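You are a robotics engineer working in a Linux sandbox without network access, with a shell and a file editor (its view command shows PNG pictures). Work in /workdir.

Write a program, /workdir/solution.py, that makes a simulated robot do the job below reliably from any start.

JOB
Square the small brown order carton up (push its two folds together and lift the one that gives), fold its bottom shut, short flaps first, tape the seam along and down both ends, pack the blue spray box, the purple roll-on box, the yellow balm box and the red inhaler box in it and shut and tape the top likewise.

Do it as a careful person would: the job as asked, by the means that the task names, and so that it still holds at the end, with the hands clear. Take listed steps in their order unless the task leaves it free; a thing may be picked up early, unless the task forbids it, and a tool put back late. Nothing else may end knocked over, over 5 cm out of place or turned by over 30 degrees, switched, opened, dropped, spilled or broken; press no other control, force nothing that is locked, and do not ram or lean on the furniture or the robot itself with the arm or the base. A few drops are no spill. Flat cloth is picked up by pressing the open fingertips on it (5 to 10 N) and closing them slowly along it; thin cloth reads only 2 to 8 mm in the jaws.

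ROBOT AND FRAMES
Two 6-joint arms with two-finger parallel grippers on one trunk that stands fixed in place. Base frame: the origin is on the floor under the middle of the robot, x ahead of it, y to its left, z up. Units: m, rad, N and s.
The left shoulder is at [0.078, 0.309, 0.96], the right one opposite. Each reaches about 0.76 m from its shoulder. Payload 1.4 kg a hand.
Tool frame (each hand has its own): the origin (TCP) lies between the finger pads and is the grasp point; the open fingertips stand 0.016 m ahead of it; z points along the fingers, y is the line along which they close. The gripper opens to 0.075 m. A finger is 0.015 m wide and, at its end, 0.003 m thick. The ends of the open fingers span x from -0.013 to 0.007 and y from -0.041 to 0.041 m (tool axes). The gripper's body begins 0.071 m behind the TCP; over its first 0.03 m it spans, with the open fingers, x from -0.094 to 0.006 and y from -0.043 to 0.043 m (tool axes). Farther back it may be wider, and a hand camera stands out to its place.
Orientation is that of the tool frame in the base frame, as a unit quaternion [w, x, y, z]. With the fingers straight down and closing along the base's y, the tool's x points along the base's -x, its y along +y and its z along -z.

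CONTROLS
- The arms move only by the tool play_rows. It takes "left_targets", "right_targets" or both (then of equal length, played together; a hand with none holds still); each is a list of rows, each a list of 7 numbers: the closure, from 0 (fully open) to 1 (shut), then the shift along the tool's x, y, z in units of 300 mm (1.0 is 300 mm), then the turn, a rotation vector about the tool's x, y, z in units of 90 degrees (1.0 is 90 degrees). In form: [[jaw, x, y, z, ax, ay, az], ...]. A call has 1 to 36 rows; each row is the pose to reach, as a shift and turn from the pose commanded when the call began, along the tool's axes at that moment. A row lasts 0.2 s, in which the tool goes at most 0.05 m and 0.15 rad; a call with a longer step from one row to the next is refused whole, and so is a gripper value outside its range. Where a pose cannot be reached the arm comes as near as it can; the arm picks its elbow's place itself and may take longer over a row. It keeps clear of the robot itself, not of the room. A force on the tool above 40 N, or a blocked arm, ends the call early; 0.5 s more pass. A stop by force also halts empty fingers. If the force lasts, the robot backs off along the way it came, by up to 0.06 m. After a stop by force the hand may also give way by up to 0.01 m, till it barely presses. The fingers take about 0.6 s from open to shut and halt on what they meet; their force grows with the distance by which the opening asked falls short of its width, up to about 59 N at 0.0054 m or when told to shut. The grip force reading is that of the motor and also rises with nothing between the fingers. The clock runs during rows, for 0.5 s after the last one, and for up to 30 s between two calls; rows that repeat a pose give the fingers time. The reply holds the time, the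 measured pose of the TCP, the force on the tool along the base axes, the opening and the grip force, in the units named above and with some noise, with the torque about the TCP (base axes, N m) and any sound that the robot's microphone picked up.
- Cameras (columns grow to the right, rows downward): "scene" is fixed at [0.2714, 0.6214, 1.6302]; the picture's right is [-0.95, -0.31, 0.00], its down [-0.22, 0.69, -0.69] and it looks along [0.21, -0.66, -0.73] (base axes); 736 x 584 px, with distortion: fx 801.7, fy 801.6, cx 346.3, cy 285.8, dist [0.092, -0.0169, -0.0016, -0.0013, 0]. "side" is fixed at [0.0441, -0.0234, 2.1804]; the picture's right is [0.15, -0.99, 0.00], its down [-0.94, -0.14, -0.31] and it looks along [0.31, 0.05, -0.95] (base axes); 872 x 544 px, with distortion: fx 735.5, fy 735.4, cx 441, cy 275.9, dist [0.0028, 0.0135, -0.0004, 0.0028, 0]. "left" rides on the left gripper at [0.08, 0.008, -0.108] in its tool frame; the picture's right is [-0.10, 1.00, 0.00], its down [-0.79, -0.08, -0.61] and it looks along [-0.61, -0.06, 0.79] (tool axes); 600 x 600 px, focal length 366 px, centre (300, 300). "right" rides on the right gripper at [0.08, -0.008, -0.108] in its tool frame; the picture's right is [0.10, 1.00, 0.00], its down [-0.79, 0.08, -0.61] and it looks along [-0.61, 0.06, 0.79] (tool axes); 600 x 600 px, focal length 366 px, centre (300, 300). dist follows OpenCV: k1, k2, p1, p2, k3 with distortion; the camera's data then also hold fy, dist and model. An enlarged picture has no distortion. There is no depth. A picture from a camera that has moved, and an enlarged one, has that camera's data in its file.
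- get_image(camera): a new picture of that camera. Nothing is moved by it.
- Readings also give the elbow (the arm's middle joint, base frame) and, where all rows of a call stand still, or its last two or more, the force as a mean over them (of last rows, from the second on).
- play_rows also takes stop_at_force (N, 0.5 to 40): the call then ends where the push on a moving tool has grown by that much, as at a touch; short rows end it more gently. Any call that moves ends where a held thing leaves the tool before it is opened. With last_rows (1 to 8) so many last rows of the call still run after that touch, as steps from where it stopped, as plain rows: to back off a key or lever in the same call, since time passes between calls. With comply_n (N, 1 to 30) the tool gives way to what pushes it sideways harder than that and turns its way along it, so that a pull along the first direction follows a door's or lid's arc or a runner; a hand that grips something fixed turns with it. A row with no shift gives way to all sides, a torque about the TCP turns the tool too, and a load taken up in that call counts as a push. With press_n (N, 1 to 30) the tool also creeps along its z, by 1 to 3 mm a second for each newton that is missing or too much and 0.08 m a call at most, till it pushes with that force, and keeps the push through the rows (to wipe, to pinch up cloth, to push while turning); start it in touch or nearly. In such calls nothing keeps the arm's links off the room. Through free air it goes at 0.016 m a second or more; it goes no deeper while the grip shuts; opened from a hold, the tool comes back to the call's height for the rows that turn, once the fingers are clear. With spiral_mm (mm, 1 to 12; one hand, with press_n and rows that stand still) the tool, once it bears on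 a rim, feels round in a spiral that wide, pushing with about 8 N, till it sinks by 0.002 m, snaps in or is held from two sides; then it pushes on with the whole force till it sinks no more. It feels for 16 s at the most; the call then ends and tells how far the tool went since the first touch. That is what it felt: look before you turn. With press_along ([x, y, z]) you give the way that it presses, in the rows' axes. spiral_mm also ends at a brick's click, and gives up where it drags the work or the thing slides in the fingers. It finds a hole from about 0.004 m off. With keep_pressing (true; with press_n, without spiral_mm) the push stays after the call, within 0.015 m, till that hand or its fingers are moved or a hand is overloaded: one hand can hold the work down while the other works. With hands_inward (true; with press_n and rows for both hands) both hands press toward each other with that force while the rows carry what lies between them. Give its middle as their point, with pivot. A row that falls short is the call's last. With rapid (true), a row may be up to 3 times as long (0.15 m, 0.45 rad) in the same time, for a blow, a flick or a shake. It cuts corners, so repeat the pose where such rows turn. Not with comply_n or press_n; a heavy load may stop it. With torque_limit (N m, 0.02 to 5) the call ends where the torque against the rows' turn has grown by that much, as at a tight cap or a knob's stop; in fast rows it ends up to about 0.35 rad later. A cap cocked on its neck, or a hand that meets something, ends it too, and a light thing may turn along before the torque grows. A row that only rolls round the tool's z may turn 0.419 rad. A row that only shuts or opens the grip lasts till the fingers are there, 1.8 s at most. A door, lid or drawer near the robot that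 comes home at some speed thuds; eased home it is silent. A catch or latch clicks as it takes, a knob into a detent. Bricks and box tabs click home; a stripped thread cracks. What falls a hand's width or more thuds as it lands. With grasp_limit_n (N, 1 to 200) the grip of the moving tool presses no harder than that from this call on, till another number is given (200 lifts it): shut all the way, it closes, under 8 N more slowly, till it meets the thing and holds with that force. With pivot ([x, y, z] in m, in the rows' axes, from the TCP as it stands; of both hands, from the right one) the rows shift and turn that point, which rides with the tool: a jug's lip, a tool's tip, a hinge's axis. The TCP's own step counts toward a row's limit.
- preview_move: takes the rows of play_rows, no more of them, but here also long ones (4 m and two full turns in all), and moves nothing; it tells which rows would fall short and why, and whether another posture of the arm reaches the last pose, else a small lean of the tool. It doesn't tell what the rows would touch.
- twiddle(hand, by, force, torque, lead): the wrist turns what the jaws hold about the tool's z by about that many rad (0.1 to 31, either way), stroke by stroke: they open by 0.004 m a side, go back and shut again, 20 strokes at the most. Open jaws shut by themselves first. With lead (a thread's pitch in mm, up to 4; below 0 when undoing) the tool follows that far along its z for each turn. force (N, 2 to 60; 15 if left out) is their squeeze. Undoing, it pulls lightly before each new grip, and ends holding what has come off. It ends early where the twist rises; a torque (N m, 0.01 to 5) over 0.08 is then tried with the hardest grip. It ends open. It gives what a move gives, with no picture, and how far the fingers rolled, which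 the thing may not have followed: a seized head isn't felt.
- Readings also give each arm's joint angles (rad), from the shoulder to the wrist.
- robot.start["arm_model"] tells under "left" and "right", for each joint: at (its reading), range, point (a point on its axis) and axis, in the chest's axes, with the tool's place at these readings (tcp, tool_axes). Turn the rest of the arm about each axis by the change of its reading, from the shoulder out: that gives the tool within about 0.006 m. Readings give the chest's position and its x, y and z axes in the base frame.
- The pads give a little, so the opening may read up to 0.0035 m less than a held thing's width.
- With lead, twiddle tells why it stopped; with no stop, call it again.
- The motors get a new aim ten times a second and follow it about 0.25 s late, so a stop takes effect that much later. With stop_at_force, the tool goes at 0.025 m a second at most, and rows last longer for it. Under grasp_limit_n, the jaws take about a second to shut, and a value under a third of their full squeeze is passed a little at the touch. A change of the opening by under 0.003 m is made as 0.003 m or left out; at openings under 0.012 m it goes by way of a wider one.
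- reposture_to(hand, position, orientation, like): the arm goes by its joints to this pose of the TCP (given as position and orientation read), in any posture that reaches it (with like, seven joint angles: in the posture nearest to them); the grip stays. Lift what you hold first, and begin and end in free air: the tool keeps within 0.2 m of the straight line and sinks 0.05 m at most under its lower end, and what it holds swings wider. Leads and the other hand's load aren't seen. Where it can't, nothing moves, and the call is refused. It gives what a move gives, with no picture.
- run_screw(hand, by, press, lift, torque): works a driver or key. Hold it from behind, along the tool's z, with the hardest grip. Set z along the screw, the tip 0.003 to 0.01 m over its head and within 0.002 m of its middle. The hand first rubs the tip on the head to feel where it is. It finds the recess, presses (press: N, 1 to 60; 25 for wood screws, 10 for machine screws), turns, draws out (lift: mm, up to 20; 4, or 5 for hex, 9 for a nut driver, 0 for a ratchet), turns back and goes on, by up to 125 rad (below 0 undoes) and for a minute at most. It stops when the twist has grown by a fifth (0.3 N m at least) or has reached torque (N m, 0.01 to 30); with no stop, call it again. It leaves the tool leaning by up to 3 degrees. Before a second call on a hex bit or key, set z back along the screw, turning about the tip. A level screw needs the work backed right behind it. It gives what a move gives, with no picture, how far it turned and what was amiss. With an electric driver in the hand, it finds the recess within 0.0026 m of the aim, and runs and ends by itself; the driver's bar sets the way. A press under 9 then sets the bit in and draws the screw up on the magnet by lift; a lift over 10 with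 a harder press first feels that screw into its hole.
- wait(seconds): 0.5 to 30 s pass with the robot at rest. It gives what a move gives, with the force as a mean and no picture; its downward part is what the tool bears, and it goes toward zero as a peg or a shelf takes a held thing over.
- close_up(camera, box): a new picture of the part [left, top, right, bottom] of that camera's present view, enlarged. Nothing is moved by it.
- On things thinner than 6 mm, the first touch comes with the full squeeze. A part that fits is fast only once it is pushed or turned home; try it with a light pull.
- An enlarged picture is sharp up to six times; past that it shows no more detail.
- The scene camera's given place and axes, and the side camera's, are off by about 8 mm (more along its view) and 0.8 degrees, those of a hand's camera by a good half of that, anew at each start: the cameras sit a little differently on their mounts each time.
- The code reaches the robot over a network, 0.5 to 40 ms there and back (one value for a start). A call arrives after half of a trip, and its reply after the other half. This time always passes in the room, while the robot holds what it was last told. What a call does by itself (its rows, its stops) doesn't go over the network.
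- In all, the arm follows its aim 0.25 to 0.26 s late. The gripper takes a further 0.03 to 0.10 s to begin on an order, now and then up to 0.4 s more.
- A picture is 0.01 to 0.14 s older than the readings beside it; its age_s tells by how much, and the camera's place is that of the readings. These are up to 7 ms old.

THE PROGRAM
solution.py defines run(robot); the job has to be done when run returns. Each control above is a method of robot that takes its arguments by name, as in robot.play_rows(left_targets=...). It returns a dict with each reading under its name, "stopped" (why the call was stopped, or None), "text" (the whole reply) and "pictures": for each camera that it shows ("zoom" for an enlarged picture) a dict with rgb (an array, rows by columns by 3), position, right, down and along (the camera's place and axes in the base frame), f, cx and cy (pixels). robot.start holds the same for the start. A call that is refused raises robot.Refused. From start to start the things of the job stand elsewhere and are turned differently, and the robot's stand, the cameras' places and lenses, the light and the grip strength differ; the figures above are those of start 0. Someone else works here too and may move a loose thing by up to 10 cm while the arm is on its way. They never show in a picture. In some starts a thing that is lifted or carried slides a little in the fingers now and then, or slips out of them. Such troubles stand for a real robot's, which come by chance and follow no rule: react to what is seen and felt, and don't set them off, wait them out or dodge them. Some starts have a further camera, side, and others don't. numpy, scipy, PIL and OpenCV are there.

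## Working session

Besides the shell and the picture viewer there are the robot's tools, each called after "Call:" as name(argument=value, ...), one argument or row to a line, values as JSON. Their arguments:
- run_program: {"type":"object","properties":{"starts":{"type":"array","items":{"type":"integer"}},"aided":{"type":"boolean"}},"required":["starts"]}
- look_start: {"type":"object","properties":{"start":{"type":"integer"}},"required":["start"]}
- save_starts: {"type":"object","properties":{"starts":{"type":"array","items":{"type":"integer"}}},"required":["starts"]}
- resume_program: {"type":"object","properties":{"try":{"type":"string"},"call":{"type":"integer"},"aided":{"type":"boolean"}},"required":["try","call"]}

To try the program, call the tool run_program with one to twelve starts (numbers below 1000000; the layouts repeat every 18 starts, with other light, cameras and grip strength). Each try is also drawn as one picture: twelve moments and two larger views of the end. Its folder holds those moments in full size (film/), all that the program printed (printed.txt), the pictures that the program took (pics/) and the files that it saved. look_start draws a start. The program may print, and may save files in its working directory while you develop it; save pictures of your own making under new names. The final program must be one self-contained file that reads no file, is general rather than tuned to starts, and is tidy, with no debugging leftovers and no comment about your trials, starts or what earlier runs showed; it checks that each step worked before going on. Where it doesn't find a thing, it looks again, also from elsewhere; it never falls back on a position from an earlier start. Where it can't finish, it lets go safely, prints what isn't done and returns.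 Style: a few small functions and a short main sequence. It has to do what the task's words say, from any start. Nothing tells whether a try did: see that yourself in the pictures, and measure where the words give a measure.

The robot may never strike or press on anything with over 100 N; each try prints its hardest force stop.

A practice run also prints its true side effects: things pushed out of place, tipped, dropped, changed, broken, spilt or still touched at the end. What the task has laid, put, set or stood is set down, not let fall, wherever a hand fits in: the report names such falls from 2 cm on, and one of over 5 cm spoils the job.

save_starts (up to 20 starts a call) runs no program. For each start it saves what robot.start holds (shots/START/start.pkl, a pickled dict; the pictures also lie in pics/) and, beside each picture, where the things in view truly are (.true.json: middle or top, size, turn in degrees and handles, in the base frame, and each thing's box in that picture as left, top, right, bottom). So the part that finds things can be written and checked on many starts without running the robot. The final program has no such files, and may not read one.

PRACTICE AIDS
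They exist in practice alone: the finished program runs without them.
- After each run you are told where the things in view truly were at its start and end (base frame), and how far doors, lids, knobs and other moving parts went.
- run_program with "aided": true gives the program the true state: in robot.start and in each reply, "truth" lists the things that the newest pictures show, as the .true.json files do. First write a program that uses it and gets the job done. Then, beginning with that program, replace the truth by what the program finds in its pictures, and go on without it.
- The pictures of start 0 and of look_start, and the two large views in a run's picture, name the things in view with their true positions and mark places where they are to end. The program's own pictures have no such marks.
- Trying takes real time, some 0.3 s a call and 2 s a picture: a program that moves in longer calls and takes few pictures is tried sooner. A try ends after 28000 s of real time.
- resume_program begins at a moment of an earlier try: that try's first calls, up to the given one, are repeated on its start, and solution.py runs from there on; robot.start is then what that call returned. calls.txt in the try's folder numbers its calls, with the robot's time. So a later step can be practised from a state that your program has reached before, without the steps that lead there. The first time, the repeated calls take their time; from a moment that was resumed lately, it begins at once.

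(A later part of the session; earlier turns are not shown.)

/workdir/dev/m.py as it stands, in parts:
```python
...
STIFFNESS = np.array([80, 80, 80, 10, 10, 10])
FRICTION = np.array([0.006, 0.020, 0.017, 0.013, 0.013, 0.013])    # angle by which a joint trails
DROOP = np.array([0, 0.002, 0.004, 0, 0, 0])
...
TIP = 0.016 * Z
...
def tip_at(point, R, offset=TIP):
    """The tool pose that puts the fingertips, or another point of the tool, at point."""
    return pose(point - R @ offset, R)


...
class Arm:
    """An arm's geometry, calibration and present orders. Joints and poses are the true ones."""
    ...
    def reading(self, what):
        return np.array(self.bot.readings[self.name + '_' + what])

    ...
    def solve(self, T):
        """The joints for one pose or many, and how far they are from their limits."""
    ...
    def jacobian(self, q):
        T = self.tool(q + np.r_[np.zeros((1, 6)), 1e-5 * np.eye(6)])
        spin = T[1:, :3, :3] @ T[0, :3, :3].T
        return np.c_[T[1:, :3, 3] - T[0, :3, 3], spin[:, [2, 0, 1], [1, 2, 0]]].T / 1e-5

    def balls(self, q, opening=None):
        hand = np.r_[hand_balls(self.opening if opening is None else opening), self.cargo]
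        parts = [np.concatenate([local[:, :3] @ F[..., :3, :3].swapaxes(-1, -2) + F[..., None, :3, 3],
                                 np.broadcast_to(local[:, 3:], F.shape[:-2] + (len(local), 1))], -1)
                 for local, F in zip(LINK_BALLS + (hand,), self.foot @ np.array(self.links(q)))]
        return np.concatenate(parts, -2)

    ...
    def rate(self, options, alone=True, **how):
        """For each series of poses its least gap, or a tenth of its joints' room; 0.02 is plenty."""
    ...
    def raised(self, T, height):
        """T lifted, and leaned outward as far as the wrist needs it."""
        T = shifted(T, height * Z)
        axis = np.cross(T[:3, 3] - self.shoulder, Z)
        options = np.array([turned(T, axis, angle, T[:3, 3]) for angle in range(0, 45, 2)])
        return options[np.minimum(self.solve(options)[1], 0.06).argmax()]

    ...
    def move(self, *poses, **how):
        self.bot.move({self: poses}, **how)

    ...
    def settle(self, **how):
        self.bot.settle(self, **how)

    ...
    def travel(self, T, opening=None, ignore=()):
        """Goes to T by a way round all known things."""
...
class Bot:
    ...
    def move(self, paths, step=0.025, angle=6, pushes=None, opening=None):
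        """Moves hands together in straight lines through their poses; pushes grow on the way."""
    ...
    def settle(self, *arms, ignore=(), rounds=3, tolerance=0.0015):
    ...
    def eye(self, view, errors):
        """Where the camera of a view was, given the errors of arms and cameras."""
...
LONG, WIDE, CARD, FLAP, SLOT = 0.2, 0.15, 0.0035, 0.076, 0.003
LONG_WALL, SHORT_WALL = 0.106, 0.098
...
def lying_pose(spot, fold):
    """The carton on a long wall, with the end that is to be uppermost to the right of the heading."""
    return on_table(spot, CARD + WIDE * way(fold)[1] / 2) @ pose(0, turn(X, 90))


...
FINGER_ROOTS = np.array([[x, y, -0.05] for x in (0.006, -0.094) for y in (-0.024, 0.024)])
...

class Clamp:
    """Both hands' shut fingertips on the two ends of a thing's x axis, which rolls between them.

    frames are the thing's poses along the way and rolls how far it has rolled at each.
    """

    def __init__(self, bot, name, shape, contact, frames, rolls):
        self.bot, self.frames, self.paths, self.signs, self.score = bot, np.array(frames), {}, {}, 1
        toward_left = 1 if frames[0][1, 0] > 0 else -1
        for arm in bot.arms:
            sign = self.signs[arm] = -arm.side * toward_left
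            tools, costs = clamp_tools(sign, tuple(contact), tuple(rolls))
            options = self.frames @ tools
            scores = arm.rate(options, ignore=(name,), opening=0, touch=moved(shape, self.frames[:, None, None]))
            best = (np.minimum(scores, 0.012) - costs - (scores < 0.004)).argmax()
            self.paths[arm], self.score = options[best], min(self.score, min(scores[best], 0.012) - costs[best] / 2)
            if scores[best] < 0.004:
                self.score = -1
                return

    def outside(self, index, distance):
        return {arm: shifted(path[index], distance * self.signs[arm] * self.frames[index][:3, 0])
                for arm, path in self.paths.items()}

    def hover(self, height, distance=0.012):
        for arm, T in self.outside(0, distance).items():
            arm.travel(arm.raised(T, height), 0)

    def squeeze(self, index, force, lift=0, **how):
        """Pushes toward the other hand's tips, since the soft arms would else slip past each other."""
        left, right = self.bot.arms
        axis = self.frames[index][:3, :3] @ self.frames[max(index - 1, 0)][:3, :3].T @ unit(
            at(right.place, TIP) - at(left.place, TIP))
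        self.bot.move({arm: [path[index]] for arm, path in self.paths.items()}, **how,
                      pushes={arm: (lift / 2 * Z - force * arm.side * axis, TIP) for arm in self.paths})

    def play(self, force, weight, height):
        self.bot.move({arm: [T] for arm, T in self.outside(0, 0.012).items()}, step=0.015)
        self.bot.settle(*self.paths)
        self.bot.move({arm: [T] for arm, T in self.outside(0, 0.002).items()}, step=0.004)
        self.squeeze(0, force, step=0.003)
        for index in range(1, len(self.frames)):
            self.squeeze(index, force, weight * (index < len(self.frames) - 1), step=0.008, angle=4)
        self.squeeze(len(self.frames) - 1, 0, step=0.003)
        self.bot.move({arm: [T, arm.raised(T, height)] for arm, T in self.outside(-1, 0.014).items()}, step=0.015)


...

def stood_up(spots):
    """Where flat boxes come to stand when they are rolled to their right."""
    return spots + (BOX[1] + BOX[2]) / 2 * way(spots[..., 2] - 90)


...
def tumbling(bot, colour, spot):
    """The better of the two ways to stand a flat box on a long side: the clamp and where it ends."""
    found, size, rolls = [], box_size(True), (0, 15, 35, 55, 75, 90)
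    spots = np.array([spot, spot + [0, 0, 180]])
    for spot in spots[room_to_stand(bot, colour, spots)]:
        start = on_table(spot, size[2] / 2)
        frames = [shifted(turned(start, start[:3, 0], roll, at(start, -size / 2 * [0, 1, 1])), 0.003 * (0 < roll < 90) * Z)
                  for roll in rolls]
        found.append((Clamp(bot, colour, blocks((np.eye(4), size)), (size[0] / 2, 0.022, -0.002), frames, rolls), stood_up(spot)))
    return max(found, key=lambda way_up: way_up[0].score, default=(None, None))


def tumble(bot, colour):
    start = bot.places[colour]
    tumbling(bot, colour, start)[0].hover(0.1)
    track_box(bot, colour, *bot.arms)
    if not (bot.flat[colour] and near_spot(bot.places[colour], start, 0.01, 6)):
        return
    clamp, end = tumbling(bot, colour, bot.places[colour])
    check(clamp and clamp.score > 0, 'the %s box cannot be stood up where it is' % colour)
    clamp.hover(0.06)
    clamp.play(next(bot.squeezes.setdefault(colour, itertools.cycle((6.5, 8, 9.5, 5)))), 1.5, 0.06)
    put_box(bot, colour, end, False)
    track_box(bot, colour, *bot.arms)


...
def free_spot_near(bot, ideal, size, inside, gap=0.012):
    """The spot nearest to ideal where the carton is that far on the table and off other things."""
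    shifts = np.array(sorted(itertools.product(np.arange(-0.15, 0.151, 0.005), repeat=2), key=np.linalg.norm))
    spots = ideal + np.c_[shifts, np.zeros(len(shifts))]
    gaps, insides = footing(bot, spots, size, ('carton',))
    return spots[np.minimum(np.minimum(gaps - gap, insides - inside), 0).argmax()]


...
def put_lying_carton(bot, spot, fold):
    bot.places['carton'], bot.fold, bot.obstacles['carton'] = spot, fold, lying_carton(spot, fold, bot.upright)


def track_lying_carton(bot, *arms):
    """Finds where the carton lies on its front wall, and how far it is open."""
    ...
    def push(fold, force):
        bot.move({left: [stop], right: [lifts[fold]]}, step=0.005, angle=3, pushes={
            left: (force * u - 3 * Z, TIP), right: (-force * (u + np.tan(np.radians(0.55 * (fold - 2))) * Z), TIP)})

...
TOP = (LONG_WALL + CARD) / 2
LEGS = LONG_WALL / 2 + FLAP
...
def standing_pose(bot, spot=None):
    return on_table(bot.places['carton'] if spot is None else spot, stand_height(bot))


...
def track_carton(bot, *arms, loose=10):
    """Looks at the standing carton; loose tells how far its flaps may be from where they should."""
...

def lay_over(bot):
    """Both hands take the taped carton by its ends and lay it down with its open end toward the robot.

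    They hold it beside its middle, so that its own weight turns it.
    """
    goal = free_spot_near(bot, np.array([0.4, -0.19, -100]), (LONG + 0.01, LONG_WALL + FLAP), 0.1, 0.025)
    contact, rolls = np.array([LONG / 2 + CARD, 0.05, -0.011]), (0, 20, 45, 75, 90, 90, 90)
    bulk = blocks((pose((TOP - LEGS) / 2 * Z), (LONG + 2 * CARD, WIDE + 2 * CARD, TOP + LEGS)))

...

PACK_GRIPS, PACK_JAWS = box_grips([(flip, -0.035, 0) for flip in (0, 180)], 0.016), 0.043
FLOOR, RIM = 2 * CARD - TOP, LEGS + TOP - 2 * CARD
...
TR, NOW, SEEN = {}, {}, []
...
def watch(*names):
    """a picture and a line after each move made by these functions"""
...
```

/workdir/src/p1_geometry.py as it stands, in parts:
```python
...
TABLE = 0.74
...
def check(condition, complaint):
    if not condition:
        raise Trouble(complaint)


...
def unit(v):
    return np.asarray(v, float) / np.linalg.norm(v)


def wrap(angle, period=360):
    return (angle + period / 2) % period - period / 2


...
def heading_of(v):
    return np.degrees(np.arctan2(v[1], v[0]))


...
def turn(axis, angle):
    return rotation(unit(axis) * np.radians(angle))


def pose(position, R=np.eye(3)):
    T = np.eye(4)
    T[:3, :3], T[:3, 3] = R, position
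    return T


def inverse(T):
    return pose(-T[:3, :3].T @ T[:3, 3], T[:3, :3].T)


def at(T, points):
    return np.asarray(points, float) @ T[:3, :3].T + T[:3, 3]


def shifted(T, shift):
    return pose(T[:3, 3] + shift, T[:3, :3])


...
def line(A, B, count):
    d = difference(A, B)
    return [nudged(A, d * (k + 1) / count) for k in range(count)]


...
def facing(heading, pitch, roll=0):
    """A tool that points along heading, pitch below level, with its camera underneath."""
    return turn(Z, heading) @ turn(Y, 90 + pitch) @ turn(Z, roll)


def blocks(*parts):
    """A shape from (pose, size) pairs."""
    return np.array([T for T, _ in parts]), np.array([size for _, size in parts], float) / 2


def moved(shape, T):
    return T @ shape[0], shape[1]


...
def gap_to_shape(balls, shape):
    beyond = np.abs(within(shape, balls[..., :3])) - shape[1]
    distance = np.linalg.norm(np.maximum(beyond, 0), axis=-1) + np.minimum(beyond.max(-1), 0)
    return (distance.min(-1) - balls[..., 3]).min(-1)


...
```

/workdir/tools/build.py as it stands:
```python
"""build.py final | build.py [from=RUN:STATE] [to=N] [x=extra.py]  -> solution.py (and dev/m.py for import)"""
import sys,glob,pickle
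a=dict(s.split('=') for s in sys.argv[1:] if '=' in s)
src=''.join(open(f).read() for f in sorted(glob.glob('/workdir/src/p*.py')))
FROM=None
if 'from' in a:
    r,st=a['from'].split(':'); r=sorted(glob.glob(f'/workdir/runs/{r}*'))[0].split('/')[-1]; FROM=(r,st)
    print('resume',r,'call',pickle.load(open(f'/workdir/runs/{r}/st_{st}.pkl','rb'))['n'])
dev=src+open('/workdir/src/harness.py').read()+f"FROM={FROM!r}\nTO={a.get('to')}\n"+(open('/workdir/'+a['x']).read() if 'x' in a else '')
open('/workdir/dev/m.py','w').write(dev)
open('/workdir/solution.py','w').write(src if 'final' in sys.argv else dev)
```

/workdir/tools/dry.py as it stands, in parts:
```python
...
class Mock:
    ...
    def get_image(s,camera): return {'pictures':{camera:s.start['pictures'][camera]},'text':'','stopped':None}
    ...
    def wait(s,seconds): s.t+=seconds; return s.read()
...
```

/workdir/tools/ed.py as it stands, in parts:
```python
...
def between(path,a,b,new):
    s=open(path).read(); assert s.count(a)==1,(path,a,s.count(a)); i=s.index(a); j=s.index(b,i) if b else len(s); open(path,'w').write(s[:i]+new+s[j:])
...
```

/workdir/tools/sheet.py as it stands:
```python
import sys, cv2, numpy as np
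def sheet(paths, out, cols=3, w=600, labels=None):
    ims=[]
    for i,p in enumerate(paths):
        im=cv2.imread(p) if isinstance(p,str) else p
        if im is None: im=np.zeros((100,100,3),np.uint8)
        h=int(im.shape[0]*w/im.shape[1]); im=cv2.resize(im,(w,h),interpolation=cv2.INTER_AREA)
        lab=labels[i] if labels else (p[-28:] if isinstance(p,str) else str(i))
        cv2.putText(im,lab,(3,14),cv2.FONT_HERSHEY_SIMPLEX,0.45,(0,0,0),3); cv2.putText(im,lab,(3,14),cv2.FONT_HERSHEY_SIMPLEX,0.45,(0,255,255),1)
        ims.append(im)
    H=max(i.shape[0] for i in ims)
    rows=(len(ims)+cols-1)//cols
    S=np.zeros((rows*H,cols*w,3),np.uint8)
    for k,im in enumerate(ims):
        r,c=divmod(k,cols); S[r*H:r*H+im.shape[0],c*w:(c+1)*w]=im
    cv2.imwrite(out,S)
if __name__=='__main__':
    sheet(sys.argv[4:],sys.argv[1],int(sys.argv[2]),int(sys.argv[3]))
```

```bash
cd /workdir && python3 - <<'E'
import sys; sys.path.insert(0,'tools'); from ed import *
between(p5,"class Clamp:","def stood_up",'''class Clamp:
    """Both hands' shut fingertips on the two ends of a thing's x axis, which rolls between them.

    frames are the thing's poses along the way and rolls how far it has rolled at each. The
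    hands' paths have one more pose at either end, gap outside the thing.
    """

    def __init__(self, bot, name, shape, contact, frames, rolls, gap):
        self.bot, self.frames, self.paths, self.score = bot, np.array([frames[0], *frames, frames[-1]]), {}, 1
        toward_left = 1 if frames[0][1, 0] > 0 else -1
        for arm in bot.arms:
            tools, costs = clamp_tools(-arm.side * toward_left, tuple(contact), tuple(rolls), gap)
            options = self.frames @ tools
            scores = arm.rate(options, ignore=(name,), opening=0, touch=moved(shape, self.frames[:, None, None]))
            best = (np.minimum(scores, 0.012) - costs - (scores < 0.004)).argmax()
            self.paths[arm], self.score = options[best], min(self.score, min(scores[best], 0.012) - costs[best] / 2)
            if scores[best] < 0.004:
                self.score = -1
                return

    def hover(self, height):
        for arm, path in self.paths.items():
            arm.travel(arm.raised(path[0], height), 0)

    def squeeze(self, index, force, lift=0, **how):
        """Pushes toward the other hand's tips, since the soft arms would else slip past each other."""
        left, right = self.bot.arms
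        axis = self.frames[index][:3, :3] @ self.frames[index - 1][:3, :3].T @ unit(at(right.place, TIP) - at(left.place, TIP))
        self.bot.move({arm: [path[index]] for arm, path in self.paths.items()}, **how,
                      pushes={arm: (lift / 2 * Z - force * arm.side * axis, TIP) for arm in self.paths})

    def play(self, force, weight):
        last = len(self.frames) - 2
        self.bot.move({arm: path[:1] for arm, path in self.paths.items()}, step=0.015)
        self.bot.settle(*self.paths)
        self.bot.move({arm: line(path[0], path[1], 6)[4:5] for arm, path in self.paths.items()}, step=0.004)
        for index in range(1, last + 1):
            self.squeeze(index, force, weight * (1 < index < last), step=0.008 if index > 1 else 0.003, angle=4)
        self.squeeze(last, 0, step=0.003)
        self.bot.move({arm: [path[-1], arm.raised(path[-1], 0.06)] for arm, path in self.paths.items()}, step=0.015)


@functools.cache
def clamp_tools(sign, contact, rolls, gap):
    """Ways to hold a tool against an end, in the thing's frames, and what speaks against each."""
    tools, costs = [], []
    points = [(contact + outside * X) * [sign, 1, 1] for outside in (gap, *[0] * len(rolls), gap)]
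    for lean, spin in itertools.product((25, 35, 45, 57), (-135, -115, -90, -60, -30, 0, 30, 60, 90, 115, 135, 180)):
        R = facing(90 + 90 * sign, 90 - lean, spin)
        ahead = -sign * R[0]
        tip = np.array([-0.001, 0, 0.016]) + [0.007, 0.003, 0] * np.clip(5 * ahead, -1, 1)
        if ((FINGER_ROOTS - tip) @ ahead).max() < -0.018:
            for follow, start in itertools.product((1, 0.7, 0.4), range(-75, 46, 15)):
                tools.append([tip_at(point, turn(X, start + (follow - 1) * roll) @ R, tip)
                              for point, roll in zip(points, (rolls[0], *rolls, rolls[-1]))])
                costs.append(0.008 * (1 - follow) + 1e-4 * abs(lean - 45))
    return np.array(tools), np.array(costs)


''')
sub(p5,"(size[0] / 2, 0.022, -0.002), frames, rolls)","(size[0] / 2, 0.022, -0.002), frames, rolls, 0.012)")
sub(p5,"(6.5, 8, 9.5, 5)))), 1.5, 0.06)","(6.5, 8, 9.5, 5)))), 1.5)")
between(pp,"def lay_over","PACK_GRIPS, PACK_JAWS",'''def laying_over(bot, goal):
    """The clamp that lays the taped carton down at goal; it holds beside the middle, so the weight helps."""
    contact, rolls = np.array([LONG / 2 + CARD, 0.05, -0.011]), (0, 20, 45, 75, 90, 90, 90)
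    bulk = blocks((pose((TOP - LEGS) / 2 * Z), (LONG + 2 * CARD, WIDE + 2 * CARD, TOP + LEGS)))
    heading, axis = bot.places['carton'][2], contact * [0, 1, 1]
    first, last = at(standing_pose(bot), axis), at(lying_pose(goal + [0, 0, 180], 90), axis)
    frames = [tip_at(first + share * (last - first) + lift * Z,
                     turn(Z, heading + share * wrap(goal[2] - heading, 180)) @ turn(X, roll), axis)
              for roll, share, lift in zip(rolls, (0, 0.1, 0.3, 0.65, 1, 1, 1), (0, 0.04, 0.065, 0.06, 0.04, 0.012, 0))]
    return Clamp(bot, 'carton', bulk, contact, frames, rolls, 0.025), goal


def lay_over(bot):
    """Both hands take the carton by its ends and lay it down with its open end toward the robot."""
    goals = [free_spot_near(bot, np.array(ideal), (LONG + 0.01, LONG_WALL + FLAP), 0.1, 0.025)
             for ideal in ((0.4, -0.19, -100), (0.4, -0.15, -100), (0.4, -0.17, -88))]
    for height in (0.05, 0.02):
        track_carton(bot, *bot.arms, loose=3)
        clamp, goal = max((laying_over(bot, goal) for goal in goals), key=lambda found: found[0].score)
        check(clamp.score > 0, 'the carton cannot be laid down where it is')
        clamp.hover(height)
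    clamp.play(6.5, 0.9)
    bot.lying = bot.upright = True
    put_lying_carton(bot, goal, 90)
    track_lying_carton(bot, *bot.arms)


''')
E
python3 tools/build.py && time AT=9 V=1 python3 tools/dry.py 9 2>&1 | tail -30
```

```text
  612 carton [  0.382  -0.162 129.043] fold 90 [90. 95. 90. 95.] False  None  q 0.90 [100, 100, 100, 100]
  618 carton [  0.382  -0.162 129.043] fold 90 [90. 95. 90. 95.] False  None  q 0.90 [100, 100, 100, 100]
  635 lying: fold 90.0 (true None) err [ 81.  33. -37.] at [  0.4   -0.17 -88.  ]
done 9 lay the carton down real 5s
== state 10 call 635 t=32
  641 lying: fold 90.0 (true None) err [ 81.  33. -37.] at [  0.4   -0.17 -88.  ]
  652 carton [  0.39  -0.17 128.  ] fold 90 [0. 0. 0. 0.] False  None  q 0.90 [100, 100, 100]
done 10 stand it on its bottom real 2s
== state 11 call 652 t=60
  670 carry_box right blue [  0.31   -0.372 -41.   ]  1s
  683 carton [  0.39  -0.17 128.  ] fold 90 [0. 0. 0. 0.] False  None  q 0.90 [100, 100, 100]
  712 carry_box right purple [  0.49   -0.391 -12.   ]  0s
  725 carton [  0.39  -0.17 128.  ] fold 90 [0. 0. 0. 0.] False  None  q 0.90 [100, 100, 100]
  754 carry_box right red [  0.51   -0.396 -37.   ]  0s
  767 carton [  0.39  -0.17 128.  ] fold 90 [0. 0. 0. 0.] False  None  q 0.90 [100, 100, 100]
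  796 carry_box right yellow [  0.432  -0.379 -12.   ]  0s
  809 carton [  0.39  -0.17 128.  ] fold 90 [0. 0. 0. 0.] False  None  q 0.90 [100, 100, 100]
done 11 pack the boxes real 7s
== state 12 call 820 t=251
  826 carton [  0.39  -0.17 128.  ] fold 90 [0. 0. 0. 0.] False  None  q 0.90 [100, 100, 100, 100]
  842 carton [  0.39  -0.17 128.  ] fold 90 [ 0. 95.  0. 95.] False  None  q 0.90 [100, 100, 100]
  858 carton [  0.39  -0.17 128.  ] fold 90 [90. 95.  0. 95.] False  None  q 0.90 [100, 100, 100]
done 12 fold the top real 1s
== state 13 call 873 t=335
  888 carton [  0.39  -0.17 128.  ] fold 90 [90. 95. 90. 95.] False  None  q 0.90 [100, 100, 100]
  892 gauge [ 0. -0.  0.] [0. 0. 0.] 
FAILED at call 918 ['tape_seam:2190', 'lay_gun_down:2061', 'travel:391', 'route:427'] Trouble('there is no free way for an arm')
== state fail call 918 t=416

t=416 calls=212 {'arms': (0.012, ['roll:2133']), 'trunkL': (-0.022, ['slip_off:1954']), 'trunkR': (0.01, ['lay_tape:2184']), 'roomL': (0.099, ['slip_off:1954']), 'roomR': (0.063, ['play:1320'])}
real	0m20.436s
user	0m18.465s
sys	0m1.669s
```

```bash
cd /workdir && cat > x/b.py <<'E'
watch('play','carry_by_flap')
E
python3 tools/build.py from=086_start9:9 to=11 x=x/b.py && V=1 python3 tools/dry.py 9 2>&1 | tail -4
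```

```text
resume 086_start9 call 645
done 10 stand it on its bottom real 2s
== state 11 call 705 t=60

t=60 calls=26 {'arms': (0.148, ['carry_by_flap:1814']), 'trunkL': (0.013, ['carry_by_flap:1812']), 'trunkR': (0.026, ['hover:1303']), 'roomL': (0.121, ['play:1314']), 'roomR': (0.01, ['hover:1303'])}
```

Call:
resume_program(
  try="086_start9",
  call=645,
  aided=true,
)

```text
start 9: the program ran to its end; ended at 929 s after 41 calls; force stops 0; side effects: none; picture: runs/087_start9/film.png
truly, at the start (base frame, m): small brown order carton middle [0.42, -0.299, 0.742], turned -81.0 degrees; blue spray box middle [0.293, 0.153, 0.757], turned 174.0 degrees; small brown order carton inside top [0.374, -0.307, 0.818], turned -81.0 degrees; purple roll-on box middle [0.425, 0.077, 0.757], turned 27.0 degrees; yellow balm box middle [0.375, -0.021, 0.781], turned 0.0 degrees; red inhaler box middle [0.44, -0.103, 0.757], turned 162.0 degrees; small brown order carton left bottom flap middle [0.33, -0.289, 0.748], turned to 0.0 degrees (shut 90.0, open 0.0); small brown order carton front bottom flap middle [0.33, -0.314, 0.742], turned to 0.0 degrees (shut 90.0, open 0.0); small brown order carton left wall middle [0.416, -0.275, 0.748], turned to 2.0 degrees (shut 90.0, open 0.0); small brown order carton left top flap middle [0.502, -0.261, 0.748], turned to 0.0 degrees (shut 90.0, open 0.0); small brown order carton back bottom flap middle [0.354, -0.462, 0.751], turned to 0.0 degrees (shut 90.0, open 0.0); small brown order carton front top flap middle [0.51, -0.285, 0.742], turned to 0.0 degrees (shut 90.0, open 0.0); brown gift tray middle [0.5, 0.35, 0.755], turned -90.0 degrees; small brown order carton back wall middle [0.444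, -0.447, 0.751], turned to 178.0 degrees (shut 90.0, open 0.0); small brown order carton right bottom flap middle [0.362, -0.486, 0.744], turned to -0.0 degrees (shut 90.0, open 0.0); small brown order carton right wall middle [0.448, -0.472, 0.744], turned to 2.0 degrees (shut 90.0, open 0.0)
truly, at the end (base frame, m): small brown order carton middle [0.371, -0.267, 0.895], turned -51.0 degrees; blue spray box middle [0.64, -0.341, 0.781], turned 0.0 degrees; small brown order carton inside top [0.408, -0.237, 0.819], turned -51.0 degrees; purple roll-on box middle [0.64, -0.414, 0.781], turned 1.0 degrees; yellow balm box middle [0.645, -0.55, 0.781], turned 0.0 degrees; red inhaler box middle [0.642, -0.48, 0.781], turned 1.0 degrees; small brown order carton front bottom flap middle [0.412, -0.233, 0.857], turned to 90.2 degrees (shut 90.0, open 0.0); small brown order carton front top flap middle [0.299, -0.324, 0.895], turned to 0.8 degrees (shut 90.0, open 0.0); small brown order carton left bottom flap middle [0.369, -0.185, 0.818], turned to 89.9 degrees (shut 90.0, open 0.0); small brown order carton left wall middle [0.306, -0.186, 0.819], turned to 91.1 degrees (shut 90.0, open 0.0); small brown order carton right bottom flap middle [0.448, -0.284, 0.819], turned to 89.9 degrees (shut 90.0, open 0.0); small brown order carton right wall middle [0.433, -0.345, 0.818], turned to 91.1 degrees (shut 90.0, open 0.0); small brown order carton back bottom flap middle [0.41, -0.231, 0.78], turned to 90.2 degrees (shut 90.0, open 0.0); small brown order carton right top flap middle [0.365, -0.4, 0.819], turned to 0.0 degrees (shut 90.0, open 0.0); carton leaflet middle [0.643, -0.031, 0.873], turned -91.0 degrees; small brown order carton left top flap middle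 [0.238, -0.24, 0.819], turned to 0.0 degrees (shut 90.0, open 0.0)
truly, parts that move: small brown order carton left bottom flap turns from 90 (shut) to 0 (open) degrees: 0 at the start, 0 to 108.8 on the way, 89.9 at the end; small brown order carton front bottom flap turns from 90 (shut) to 0 (open) degrees: 0 at the start, -0.9 to 90.3 on the way, 90.2 at the end; small brown order carton left wall turns from 90 (shut) to 0 (open) degrees: 2 at the start, 2 to 92 on the way, 91.1 at the end; small brown order carton left top flap turns from 90 (shut) to 0 (open) degrees: 0 at the start, 0 to 0 on the way, 0 at the end; small brown order carton back bottom flap turns from 90 (shut) to 0 (open) degrees: 0 at the start, -4.3 to 90.3 on the way, 90.2 at the end; small brown order carton front top flap turns from 90 (shut) to 0 (open) degrees: 0 at the start, -0.1 to 7 on the way, 0.8 at the end; small brown order carton back wall turns from 90 (shut) to 0 (open) degrees: 178 at the start, 88 to 178 on the way, 88.9 at the end; small brown order carton right bottom flap turns from 90 (shut) to 0 (open) degrees: -0 at the start, -0 to 98 on the way, 89.9 at the end
  649 carton [  0.408  -0.205 137.488] fold 91 [88. 95. 88. 89.] err [-3.  0.  0.]  90 bbf90 fbf90 lbf90 lw91 rbf90 rw91 q 0.66 [64, 0, 58, 94]
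  655 carton [  0.407  -0.206 137.245] fold 91 [89. 95. 89. 89.] err [-3. -0.  0.]  90 bbf90 fbf90 lbf90 lw91 rbf90 rw91 q 0.64 [101, 65, 80, 108]
659 play_1314 l[3 0 -2] r[1 1 1] c[-2 -2 -0] 90 bbf90 fbf90 lbf90 lw91 rbf90 rw91
662 play_1316 l[-3 1 5] r[2 1 -6] c[-2 -2 -0] 90 bbf90 fbf90 lbf90 lw91 rbf90 rw91
664 play_1318 l[-3 -1 7] r[2 -1 -3] c[-1 -2 -0] 90 bbf90 fbf90 lbf90 lw91 rbf90 rw91
666 play_1318 l[-3 -2 -2] r[2 -1 -4] c[-1 -7 -5] 103 bbf90 fbf90 lbf90 lw91 rbf90 rw91
668 play_1318 l[-4 -5 -0] r[1 -4 1] c[4 -1 -14] 151 bbf90 fbf90 lbf90 lw91 rbf90 rw91
670 play_1318 l[-24  1 20] r[28 -10 10] c[20 47 -6] 180 bbf90 fbf90 lbf90 lw91 rbf90 rw91
672 play_1318 l[-13 13 10] r[18 -17 12] c[20 47 -6] 180 bbf90 fbf90 lbf90 lw91 rbf90 rw91
674 play_1318 l[-11 14 14] r[20 -16 22] c[21 47 -6] 180 bbf90 fbf90 lbf90 lw91 rbf90 rw91
676 play_1318 l[-11 13 15] r[21 -17 33] c[22 46 -6] 180 bbf90 fbf90 lbf90 lw91 rbf90 rw91
678 play_1319 l[-4 3 5] r[19 -15 32] c[22 46 -6] 180 bbf90 fbf90 lbf90 lw91 rbf90 rw91
680 play_1320 l[-2 -1 -2] r[-2 -3 -2] c[-13 69 -8] 180 bbf90 fbf90 lbf90 lw91 rbf90 rw91
FAILED at call 686 ['lay_over:2219', 'h:2400', 'track_lying_carton:1594'] Trouble('the lying carton is not clearly seen')
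== state fail call 686 t=929
```

```bash
cd /workdir && ls runs/087_start9/*.jpg | head -20; python3 tools/sheet.py v/a.png 3 520 $(ls runs/087_start9/my_06{64,66,68,70,72,80}*.jpg runs/087_start9/my_06{63,65,67,69,71,79}*.jpg 2>/dev/null | sort | head -6)
```

```text
runs/087_start9/my_0659_play_1314.jpg
runs/087_start9/my_0662_play_1316.jpg
runs/087_start9/my_0664_play_1318.jpg
runs/087_start9/my_0666_play_1318.jpg
runs/087_start9/my_0668_play_1318.jpg
runs/087_start9/my_0670_play_1318.jpg
runs/087_start9/my_0672_play_1318.jpg
runs/087_start9/my_0674_play_1318.jpg
runs/087_start9/my_0676_play_1318.jpg
runs/087_start9/my_0678_play_1319.jpg
runs/087_start9/my_0680_play_1320.jpg
```

View /workdir/v/a.png

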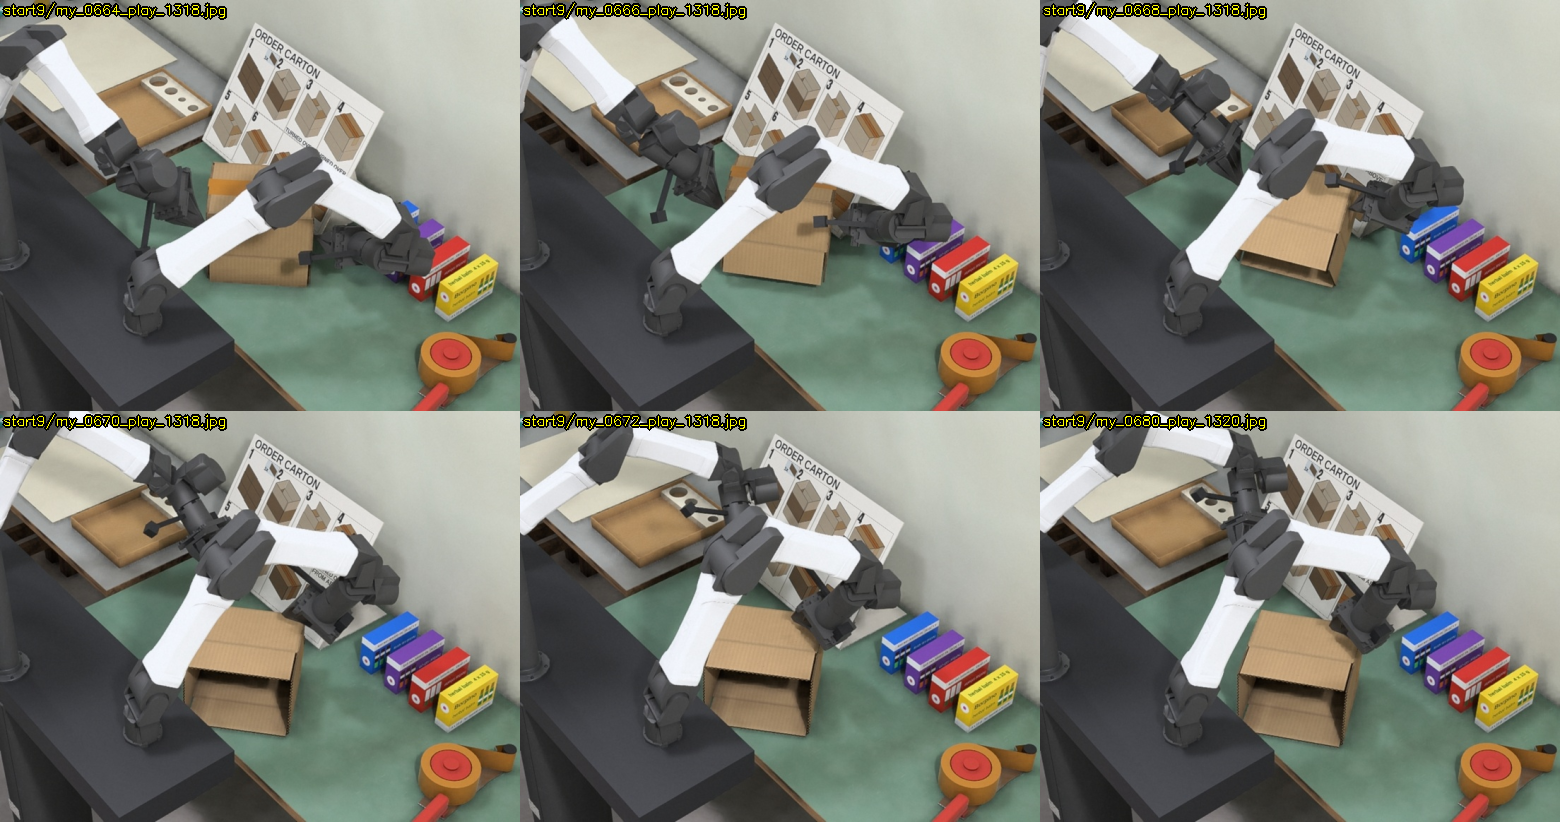

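```bash
cd /workdir && cat > x/b.py <<'E'
def true_frame(bot):
    bot.robot.get_image(camera='scene'); w=dict(NOW)
    if 'side' in bot.fixed: bot.robot.get_image(camera='side'); w.update(NOW)
    loc={'carton':(0,1),'back wall':(0,-1),'left wall':(1,0),'right wall':(-1,0)}
    have=[k for k in loc if k in w]
    if len(have)<3: return None
    P=np.array([w[k]['centre'] for k in have]); Q=np.array([[loc[k][0]*0.10175,loc[k][1]*0.07675,0] for k in have])
    R=Rotation.align_vectors(P-P.mean(0),Q-Q.mean(0))[0].as_matrix()
    return pose(P.mean(0)-R@Q.mean(0),R)
def report(bot,tag):
    K=true_frame(bot)
    if K is None: print(bot.robot.n,tag,'no frame',list(NOW)); return
    print(('%d %s roll%.0f yaw%.0f z%.0f '%(bot.robot.n,tag,np.degrees(np.arctan2(K[2,1],K[2,2])),heading_of(K[:3,0]),1000*(K[2,3]-TABLE))+' '.join('%s at%s err%s gap%.0f'%(a.name[0],(at(inverse(K)@a.place,TIP)*1000).round(0),((at(a.place,TIP)-at(a.goal,TIP))@K[:3,:3]*1000).round(0), 1000*gap_to_shape(a.balls(a.joints)[a.balls(a.joints)[:,3]>0.009],moved(BULK,K))) for a in bot.arms)).replace('. ',' ').replace('.]',']').replace('  ',' ').replace('[ ','['))
BULK=blocks((pose((TOP - LEGS) / 2 * Z), (LONG + 2 * CARD, WIDE + 2 * CARD, TOP + LEGS)))
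_play=Clamp.play
def play(self,force,weight):
    F=list(self.frames); 
    def fine(P): 
        P=list(P); return np.array(P[:2]+sum([line(a,b,3) for a,b in zip(P[1:-2],P[2:-1])],[])+P[-1:])
    for a,p in self.paths.items():
        T=inverse(self.frames[1])@p[1]; T2=inverse(self.frames[-2])@p[-2]; print(a.name,'tool z',T[:3,2],'x',T[:3,0],'end z',T2[:3,2])
    self.frames=fine(self.frames); self.paths={a:fine(p) for a,p in self.paths.items()}
    _play(self,force,weight)
Clamp.play=play
after2=Clamp.squeeze
def sq(self,i,*a,**k): after2(self,i,*a,**k); report(self.bot,'i%d'%i)
Clamp.squeeze=sq
E
python3 tools/build.py from=086_start9:9 to=10 x=x/b.py && V=1 python3 tools/dry.py 9 2>&1 | tail -4 | cut -c1-200
```

```text
resume 086_start9 call 645
done 9 lay the carton down real 4s
== state 10 call 724 t=44

t=44 calls=27 {'arms': (0.175, ['squeeze:1309']), 'trunkL': (0.02, ['play:1314']), 'trunkR': (0.026, ['hover:1303']), 'roomL': (0.121, ['play:1314']), 'roomR': (0.01, ['hover:1303'])}
```

Call:
resume_program(
  try="086_start9",
  call=645,
  aided=true,
)

```text
start 9: the program ran to its end; ended at 944 s after 84 calls; force stops 0; side effects: none; picture: runs/088_start9/film.png
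truly, at the start (base frame, m): small brown order carton middle [0.42, -0.299, 0.742], turned -81.0 degrees; blue spray box middle [0.293, 0.153, 0.757], turned 174.0 degrees; small brown order carton inside top [0.374, -0.307, 0.818], turned -81.0 degrees; purple roll-on box middle [0.425, 0.077, 0.757], turned 27.0 degrees; yellow balm box middle [0.375, -0.021, 0.781], turned 0.0 degrees; red inhaler box middle [0.44, -0.103, 0.757], turned 162.0 degrees; small brown order carton left bottom flap middle [0.33, -0.289, 0.748], turned to 0.0 degrees (shut 90.0, open 0.0); small brown order carton front bottom flap middle [0.33, -0.314, 0.742], turned to 0.0 degrees (shut 90.0, open 0.0); small brown order carton left wall middle [0.416, -0.275, 0.748], turned to 2.0 degrees (shut 90.0, open 0.0); small brown order carton left top flap middle [0.502, -0.261, 0.748], turned to 0.0 degrees (shut 90.0, open 0.0); small brown order carton back bottom flap middle [0.354, -0.462, 0.751], turned to 0.0 degrees (shut 90.0, open 0.0); small brown order carton front top flap middle [0.51, -0.285, 0.742], turned to 0.0 degrees (shut 90.0, open 0.0); brown gift tray middle [0.5, 0.35, 0.755], turned -90.0 degrees; small brown order carton back wall middle [0.444, -0.447, 0.751], turned to 178.0 degrees (shut 90.0, open 0.0); small brown order carton right bottom flap middle [0.362, -0.486, 0.744], turned to -0.0 degrees (shut 90.0, open 0.0); small brown order carton right wall middle [0.448, -0.472, 0.744], turned to 2.0 degrees (shut 90.0, open 0.0)
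truly, at the end (base frame, m): small brown order carton middle [0.366, -0.264, 0.895], turned -52.0 degrees; blue spray box middle [0.64, -0.341, 0.781], turned 0.0 degrees; small brown order carton inside top [0.403, -0.235, 0.819], turned -52.0 degrees; purple roll-on box middle [0.64, -0.414, 0.781], turned 1.0 degrees; yellow balm box middle [0.645, -0.55, 0.781], turned 0.0 degrees; red inhaler box middle [0.642, -0.48, 0.781], turned 1.0 degrees; small brown order carton front bottom flap middle [0.408, -0.232, 0.857], turned to 90.2 degrees (shut 90.0, open 0.0); small brown order carton right bottom flap middle [0.443, -0.283, 0.819], turned to 89.9 degrees (shut 90.0, open 0.0); small brown order carton front top flap middle [0.294, -0.321, 0.895], turned to 0.7 degrees (shut 90.0, open 0.0); small brown order carton right wall middle [0.428, -0.343, 0.818], turned to 91.0 degrees (shut 90.0, open 0.0); small brown order carton left bottom flap middle [0.364, -0.183, 0.818], turned to 89.9 degrees (shut 90.0, open 0.0); small brown order carton back bottom flap middle [0.406, -0.229, 0.78], turned to 90.1 degrees (shut 90.0, open 0.0); small brown order carton right top flap middle [0.359, -0.397, 0.819], turned to 0.0 degrees (shut 90.0, open 0.0); small brown order carton left wall middle [0.302, -0.183, 0.819], turned to 91.0 degrees (shut 90.0, open 0.0); small brown order carton back wall middle [0.364, -0.262, 0.742], turned to 89.0 degrees (shut 90.0, open 0.0); small brown order carton left top flap middle [0.233, -0.237, 0.819], turned to 0.0 degrees (shut 90.0, open 0.0)
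truly, parts that move: small brown order carton left bottom flap turns from 90 (shut) to 0 (open) degrees: 0 at the start, 0 to 90 on the way, 89.9 at the end; small brown order carton front bottom flap turns from 90 (shut) to 0 (open) degrees: 0 at the start, 0 to 90.3 on the way, 90.2 at the end; small brown order carton left wall turns from 90 (shut) to 0 (open) degrees: 2 at the start, 2 to 91.1 on the way, 91 at the end; small brown order carton left top flap turns from 90 (shut) to 0 (open) degrees: 0 at the start, 0 to 0 on the way, 0 at the end; small brown order carton back bottom flap turns from 90 (shut) to 0 (open) degrees: 0 at the start, 0 to 90.3 on the way, 90.1 at the end; small brown order carton front top flap turns from 90 (shut) to 0 (open) degrees: 0 at the start, 0 to 0.7 on the way, 0.7 at the end; small brown order carton back wall turns from 90 (shut) to 0 (open) degrees: 178 at the start, 88.9 to 178 on the way, 89 at the end; small brown order carton right bottom flap turns from 90 (shut) to 0 (open) degrees: -0 at the start, -0 to 90 on the way, 89.9 at the end
0 fbf90 lbf90 lw91 rbf90 rw91 q 0.67 [63, 0, 56, 99]
  655 carton [  0.407  -0.206 137.256] fold 91 [89. 95. 89. 89.] err [-3. -0.  0.]  90 bbf90 fbf90 lbf90 lw91 rbf90 rw91 q 0.63 [103, 62, 78, 108]
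left tool z [-0.707 -0.354 -0.612] x [ 0.     0.866 -0.5  ] end z [-0.707 -0.593 -0.385]
right tool z [ 0.423 -0.785 -0.453] x [0.906 0.366 0.211] end z [ 0.423 -0.905 -0.047]
665 i1 roll0 yaw137 z129 l at[104 51 -8] err[-1 -1 5] gap17 r at[-106  48 -14] err[3 -2 -2] gap15
668 i2 roll1 yaw135 z131 l at[105 50 -8] err[-1 -3 -3] gap17 r at[-105  49  1] err[3 -1 1] gap15
671 i3 roll7 yaw134 z141 l at[104 50 -7] err[-3 -0 1] gap18 r at[-105  50  0] err[2 -1 -1] gap13
674 i4 roll16 yaw133 z147 l at[104 51 -6] err[-3 -2 1] gap17 r at[-106  51  -1] err[2 -1 0] gap14
677 i5 roll22 yaw130 z150 l at[104 51 -7] err[-1 -2 1] gap17 r at[-105  52  -0] err[3 -1 1] gap15
680 i6 roll34 yaw126 z150 l at[104 52 -6] err[-2 -3 2] gap16 r at[-106  53  -2] err[2 -0 3] gap16
683 i7 roll84 yaw124 z109 l at[104 72 -1] err[-3 -1 4] gap31 r at[-106  80  -1] err[2 1 3] gap31
686 i8 roll90 yaw131 z79 l at[68 138 55] err[-28 34  4] gap70 r at[-79 117  7] err[32 11 2] gap51
689 i9 roll90 yaw131 z79 l at[78 124 65] err[-20 21 -2] gap64 r at[-74 120 10] err[30 14 7] gap50
692 i10 roll90 yaw131 z79 l at[82 123 82] err[-20 20 -1] gap74 r at[-67 117  7] err[29 12 8] gap47
695 i11 roll90 yaw131 z79 l at[86 114 94] err[-16 16 -5] gap79 r at[-59 113  7] err[27 13 9] gap40
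698 i12 roll90 yaw131 z79 l at[89 107 105] err[-12 14 -8] gap87 r at[-50 106  7] err[25 12 11] gap33
701 i13 roll90 yaw131 z79 l at[90 102 117] err[-11 14 -11] gap98 r at[-42 100  6] err[23 12 12] gap27
704 i14 roll90 yaw131 z79 l at[91 94 117] err[-10 16 -12] gap95 r at[-42 93  6] err[23 14 12] gap20
707 i15 roll90 yaw131 z79 l at[91 84 117] err[-11 16 -12] gap93 r at[-42 83  6] err[23 13 12] gap10
710 i16 roll90 yaw131 z79 l at[90 75 117] err[-11 16 -11] gap91 r at[-43 82  6] err[23 22 13] gap9
713 i17 roll90 yaw131 z78 l at[90 74 117] err[-11 18 -11] gap90 r at[-43 82  7] err[22 26 13] gap8
716 i18 roll90 yaw132 z78 l at[88 71 117] err[-12 18 -11] gap89 r at[-44 81  6] err[23 29 14] gap7
719 i19 roll90 yaw132 z78 l at[88 65 117] err[-12 17 -11] gap88 r at[-44 80  6] err[23 32 14] gap5
722 i19 roll90 yaw132 z79 l at[94 58 126] err[-6 10 -2] gap97 r at[-46 79  4] err[21 31 12] gap5
FAILED at call 729 ['lay_over:2219', 'h:2400', 'track_lying_carton:1594'] Trouble('the lying carton is not clearly seen')
== state fail call 729 t=944
```

```bash
cd /workdir && cat >> src/harness.py <<'E'
def felt_tip(a, R0=np.eye(3)):
    """force that a hand puts on its push point, from the joints' deflection"""
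    q = a.joints; T = a.place; R = T[:3, :3]; J = a.jacobian(q)
    own = Arm.__new__(Arm); vars(own).update(vars(a)); own.foot = np.eye(4)
    tau = (own.solve(a.command)[0] - np.delete(a.reading('joint angles'), 2) + DROOP - a.lead) * STIFFNESS
    f, p = a.weight; tau = tau - J.T @ np.r_[f, np.cross(R @ p, f)]
    r = R @ a.push[1]; A = np.column_stack([J.T @ np.r_[e, np.cross(r, e)] for e in R0.T]); w = 1 / (FRICTION * STIFFNESS)
    return np.linalg.lstsq(A * w[:, None], tau * w, rcond=None)[0].round(1)
def true_frame(bot):
    bot.robot.get_image(camera='scene'); w = dict(NOW)
    loc = {'carton': (0, 1), 'back wall': (0, -1), 'left wall': (1, 0), 'right wall': (-1, 0)}
    if 'side' in bot.fixed and sum(k in w for k in loc) < 3: bot.robot.get_image(camera='side'); w.update(NOW)
    have = [k for k in loc if k in w]
    if len(have) < 3: return None
    P = np.array([w[k]['centre'] for k in have]); Q = np.array([[loc[k][0] * 0.10175, loc[k][1] * 0.07675, 0] for k in have])
    R = Rotation.align_vectors(P - P.mean(0), Q - Q.mean(0))[0].as_matrix()
    return pose(P.mean(0) - R @ Q.mean(0), R)
def short(s): return s.replace('. ', ' ').replace('.]', ']').replace('   ', ' ').replace('  ', ' ').replace('[ ', '[').replace('-0 ', '0 ')
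def report(bot, tag):
    K = true_frame(bot)
    if K is None: print(bot.robot.n, tag, 'no frame'); return
    print(short('%d %s roll%.0f yaw%.0f z%.0f ' % (bot.robot.n, tag, np.degrees(np.arctan2(K[2, 1], K[2, 2])), heading_of(K[:3, 0]), 1000 * (K[2, 3] - TABLE)) + ' '.join('%s%s F%s' % (a.name[0], (at(inverse(K) @ a.place, TIP) * 1000).round(0), felt_tip(a, turn(Z, heading_of(K[:3, 0])))) for a in bot.arms)))
E
cat > x/b.py <<'E'
def extra(bot):
    track_carton(bot, *bot.arms, loose=3)
    contact=np.array([LONG / 2 + CARD, 0.035, 0.01]); K=standing_pose(bot)
    bulk = blocks((pose((TOP - LEGS) / 2 * Z), (LONG + 2 * CARD, WIDE + 2 * CARD, TOP + LEGS)))
    frames=[shifted(K,h*Z) for h in (0,0.015,0.03,0.045,0.06)]
    c=Clamp(bot,'carton',bulk,contact,frames,(0,0,0,0,0),0.025); print(c.score)
    for a,p in c.paths.items():
        T=inverse(K)@p[1]; print(a.name,'tool z',T[:3,2],'x',T[:3,0])
    c.hover(0.04); bot.move({arm: path[:1] for arm, path in c.paths.items()}, step=0.015); bot.settle(*c.paths)
    bot.move({arm: line(path[0], path[1], 6)[4:5] for arm, path in c.paths.items()}, step=0.004); report(bot,'near')
    for f in (3,7,11): c.squeeze(1,f,step=0.003); report(bot,'f%g'%f)
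    for i in (2,3,4,5): c.squeeze(i,11,0.9,step=0.004); report(bot,'up%d'%i)
    bot.wait(3); report(bot,'wait')
    for f in (9,7,5,4,3): c.squeeze(5,f,0.9); report(bot,'f%g'%f)
E
python3 tools/build.py from=086_start9:9 to=9 x=x/b.py && V=1 python3 tools/dry.py 9 2>&1 | tail -24 | cut -c1-200 | grep -v "no frame"
```

```text
resume 086_start9 call 645
  649 carton [  0.384  -0.172 129.482] fold 91 [90. 95. 90. 89.] False  None  q 0.90 [100, 100, 100, 100]
0.0115
left tool z [-0.707 -0.5   -0.5  ] x [-0.299  0.852 -0.43 ]
right tool z [ 0.574 -0.709 -0.41 ] x [ 0.579 -0.002  0.815]

t=31 calls=17 {'arms': (0.154, ['squeeze:1309']), 'trunkL': (0.026, ['extra:2488']), 'trunkR': (0.026, ['hover:1303']), 'roomL': (0.29, ['extra:2488']), 'roomR': (0.086, ['hover:1303'])}
```

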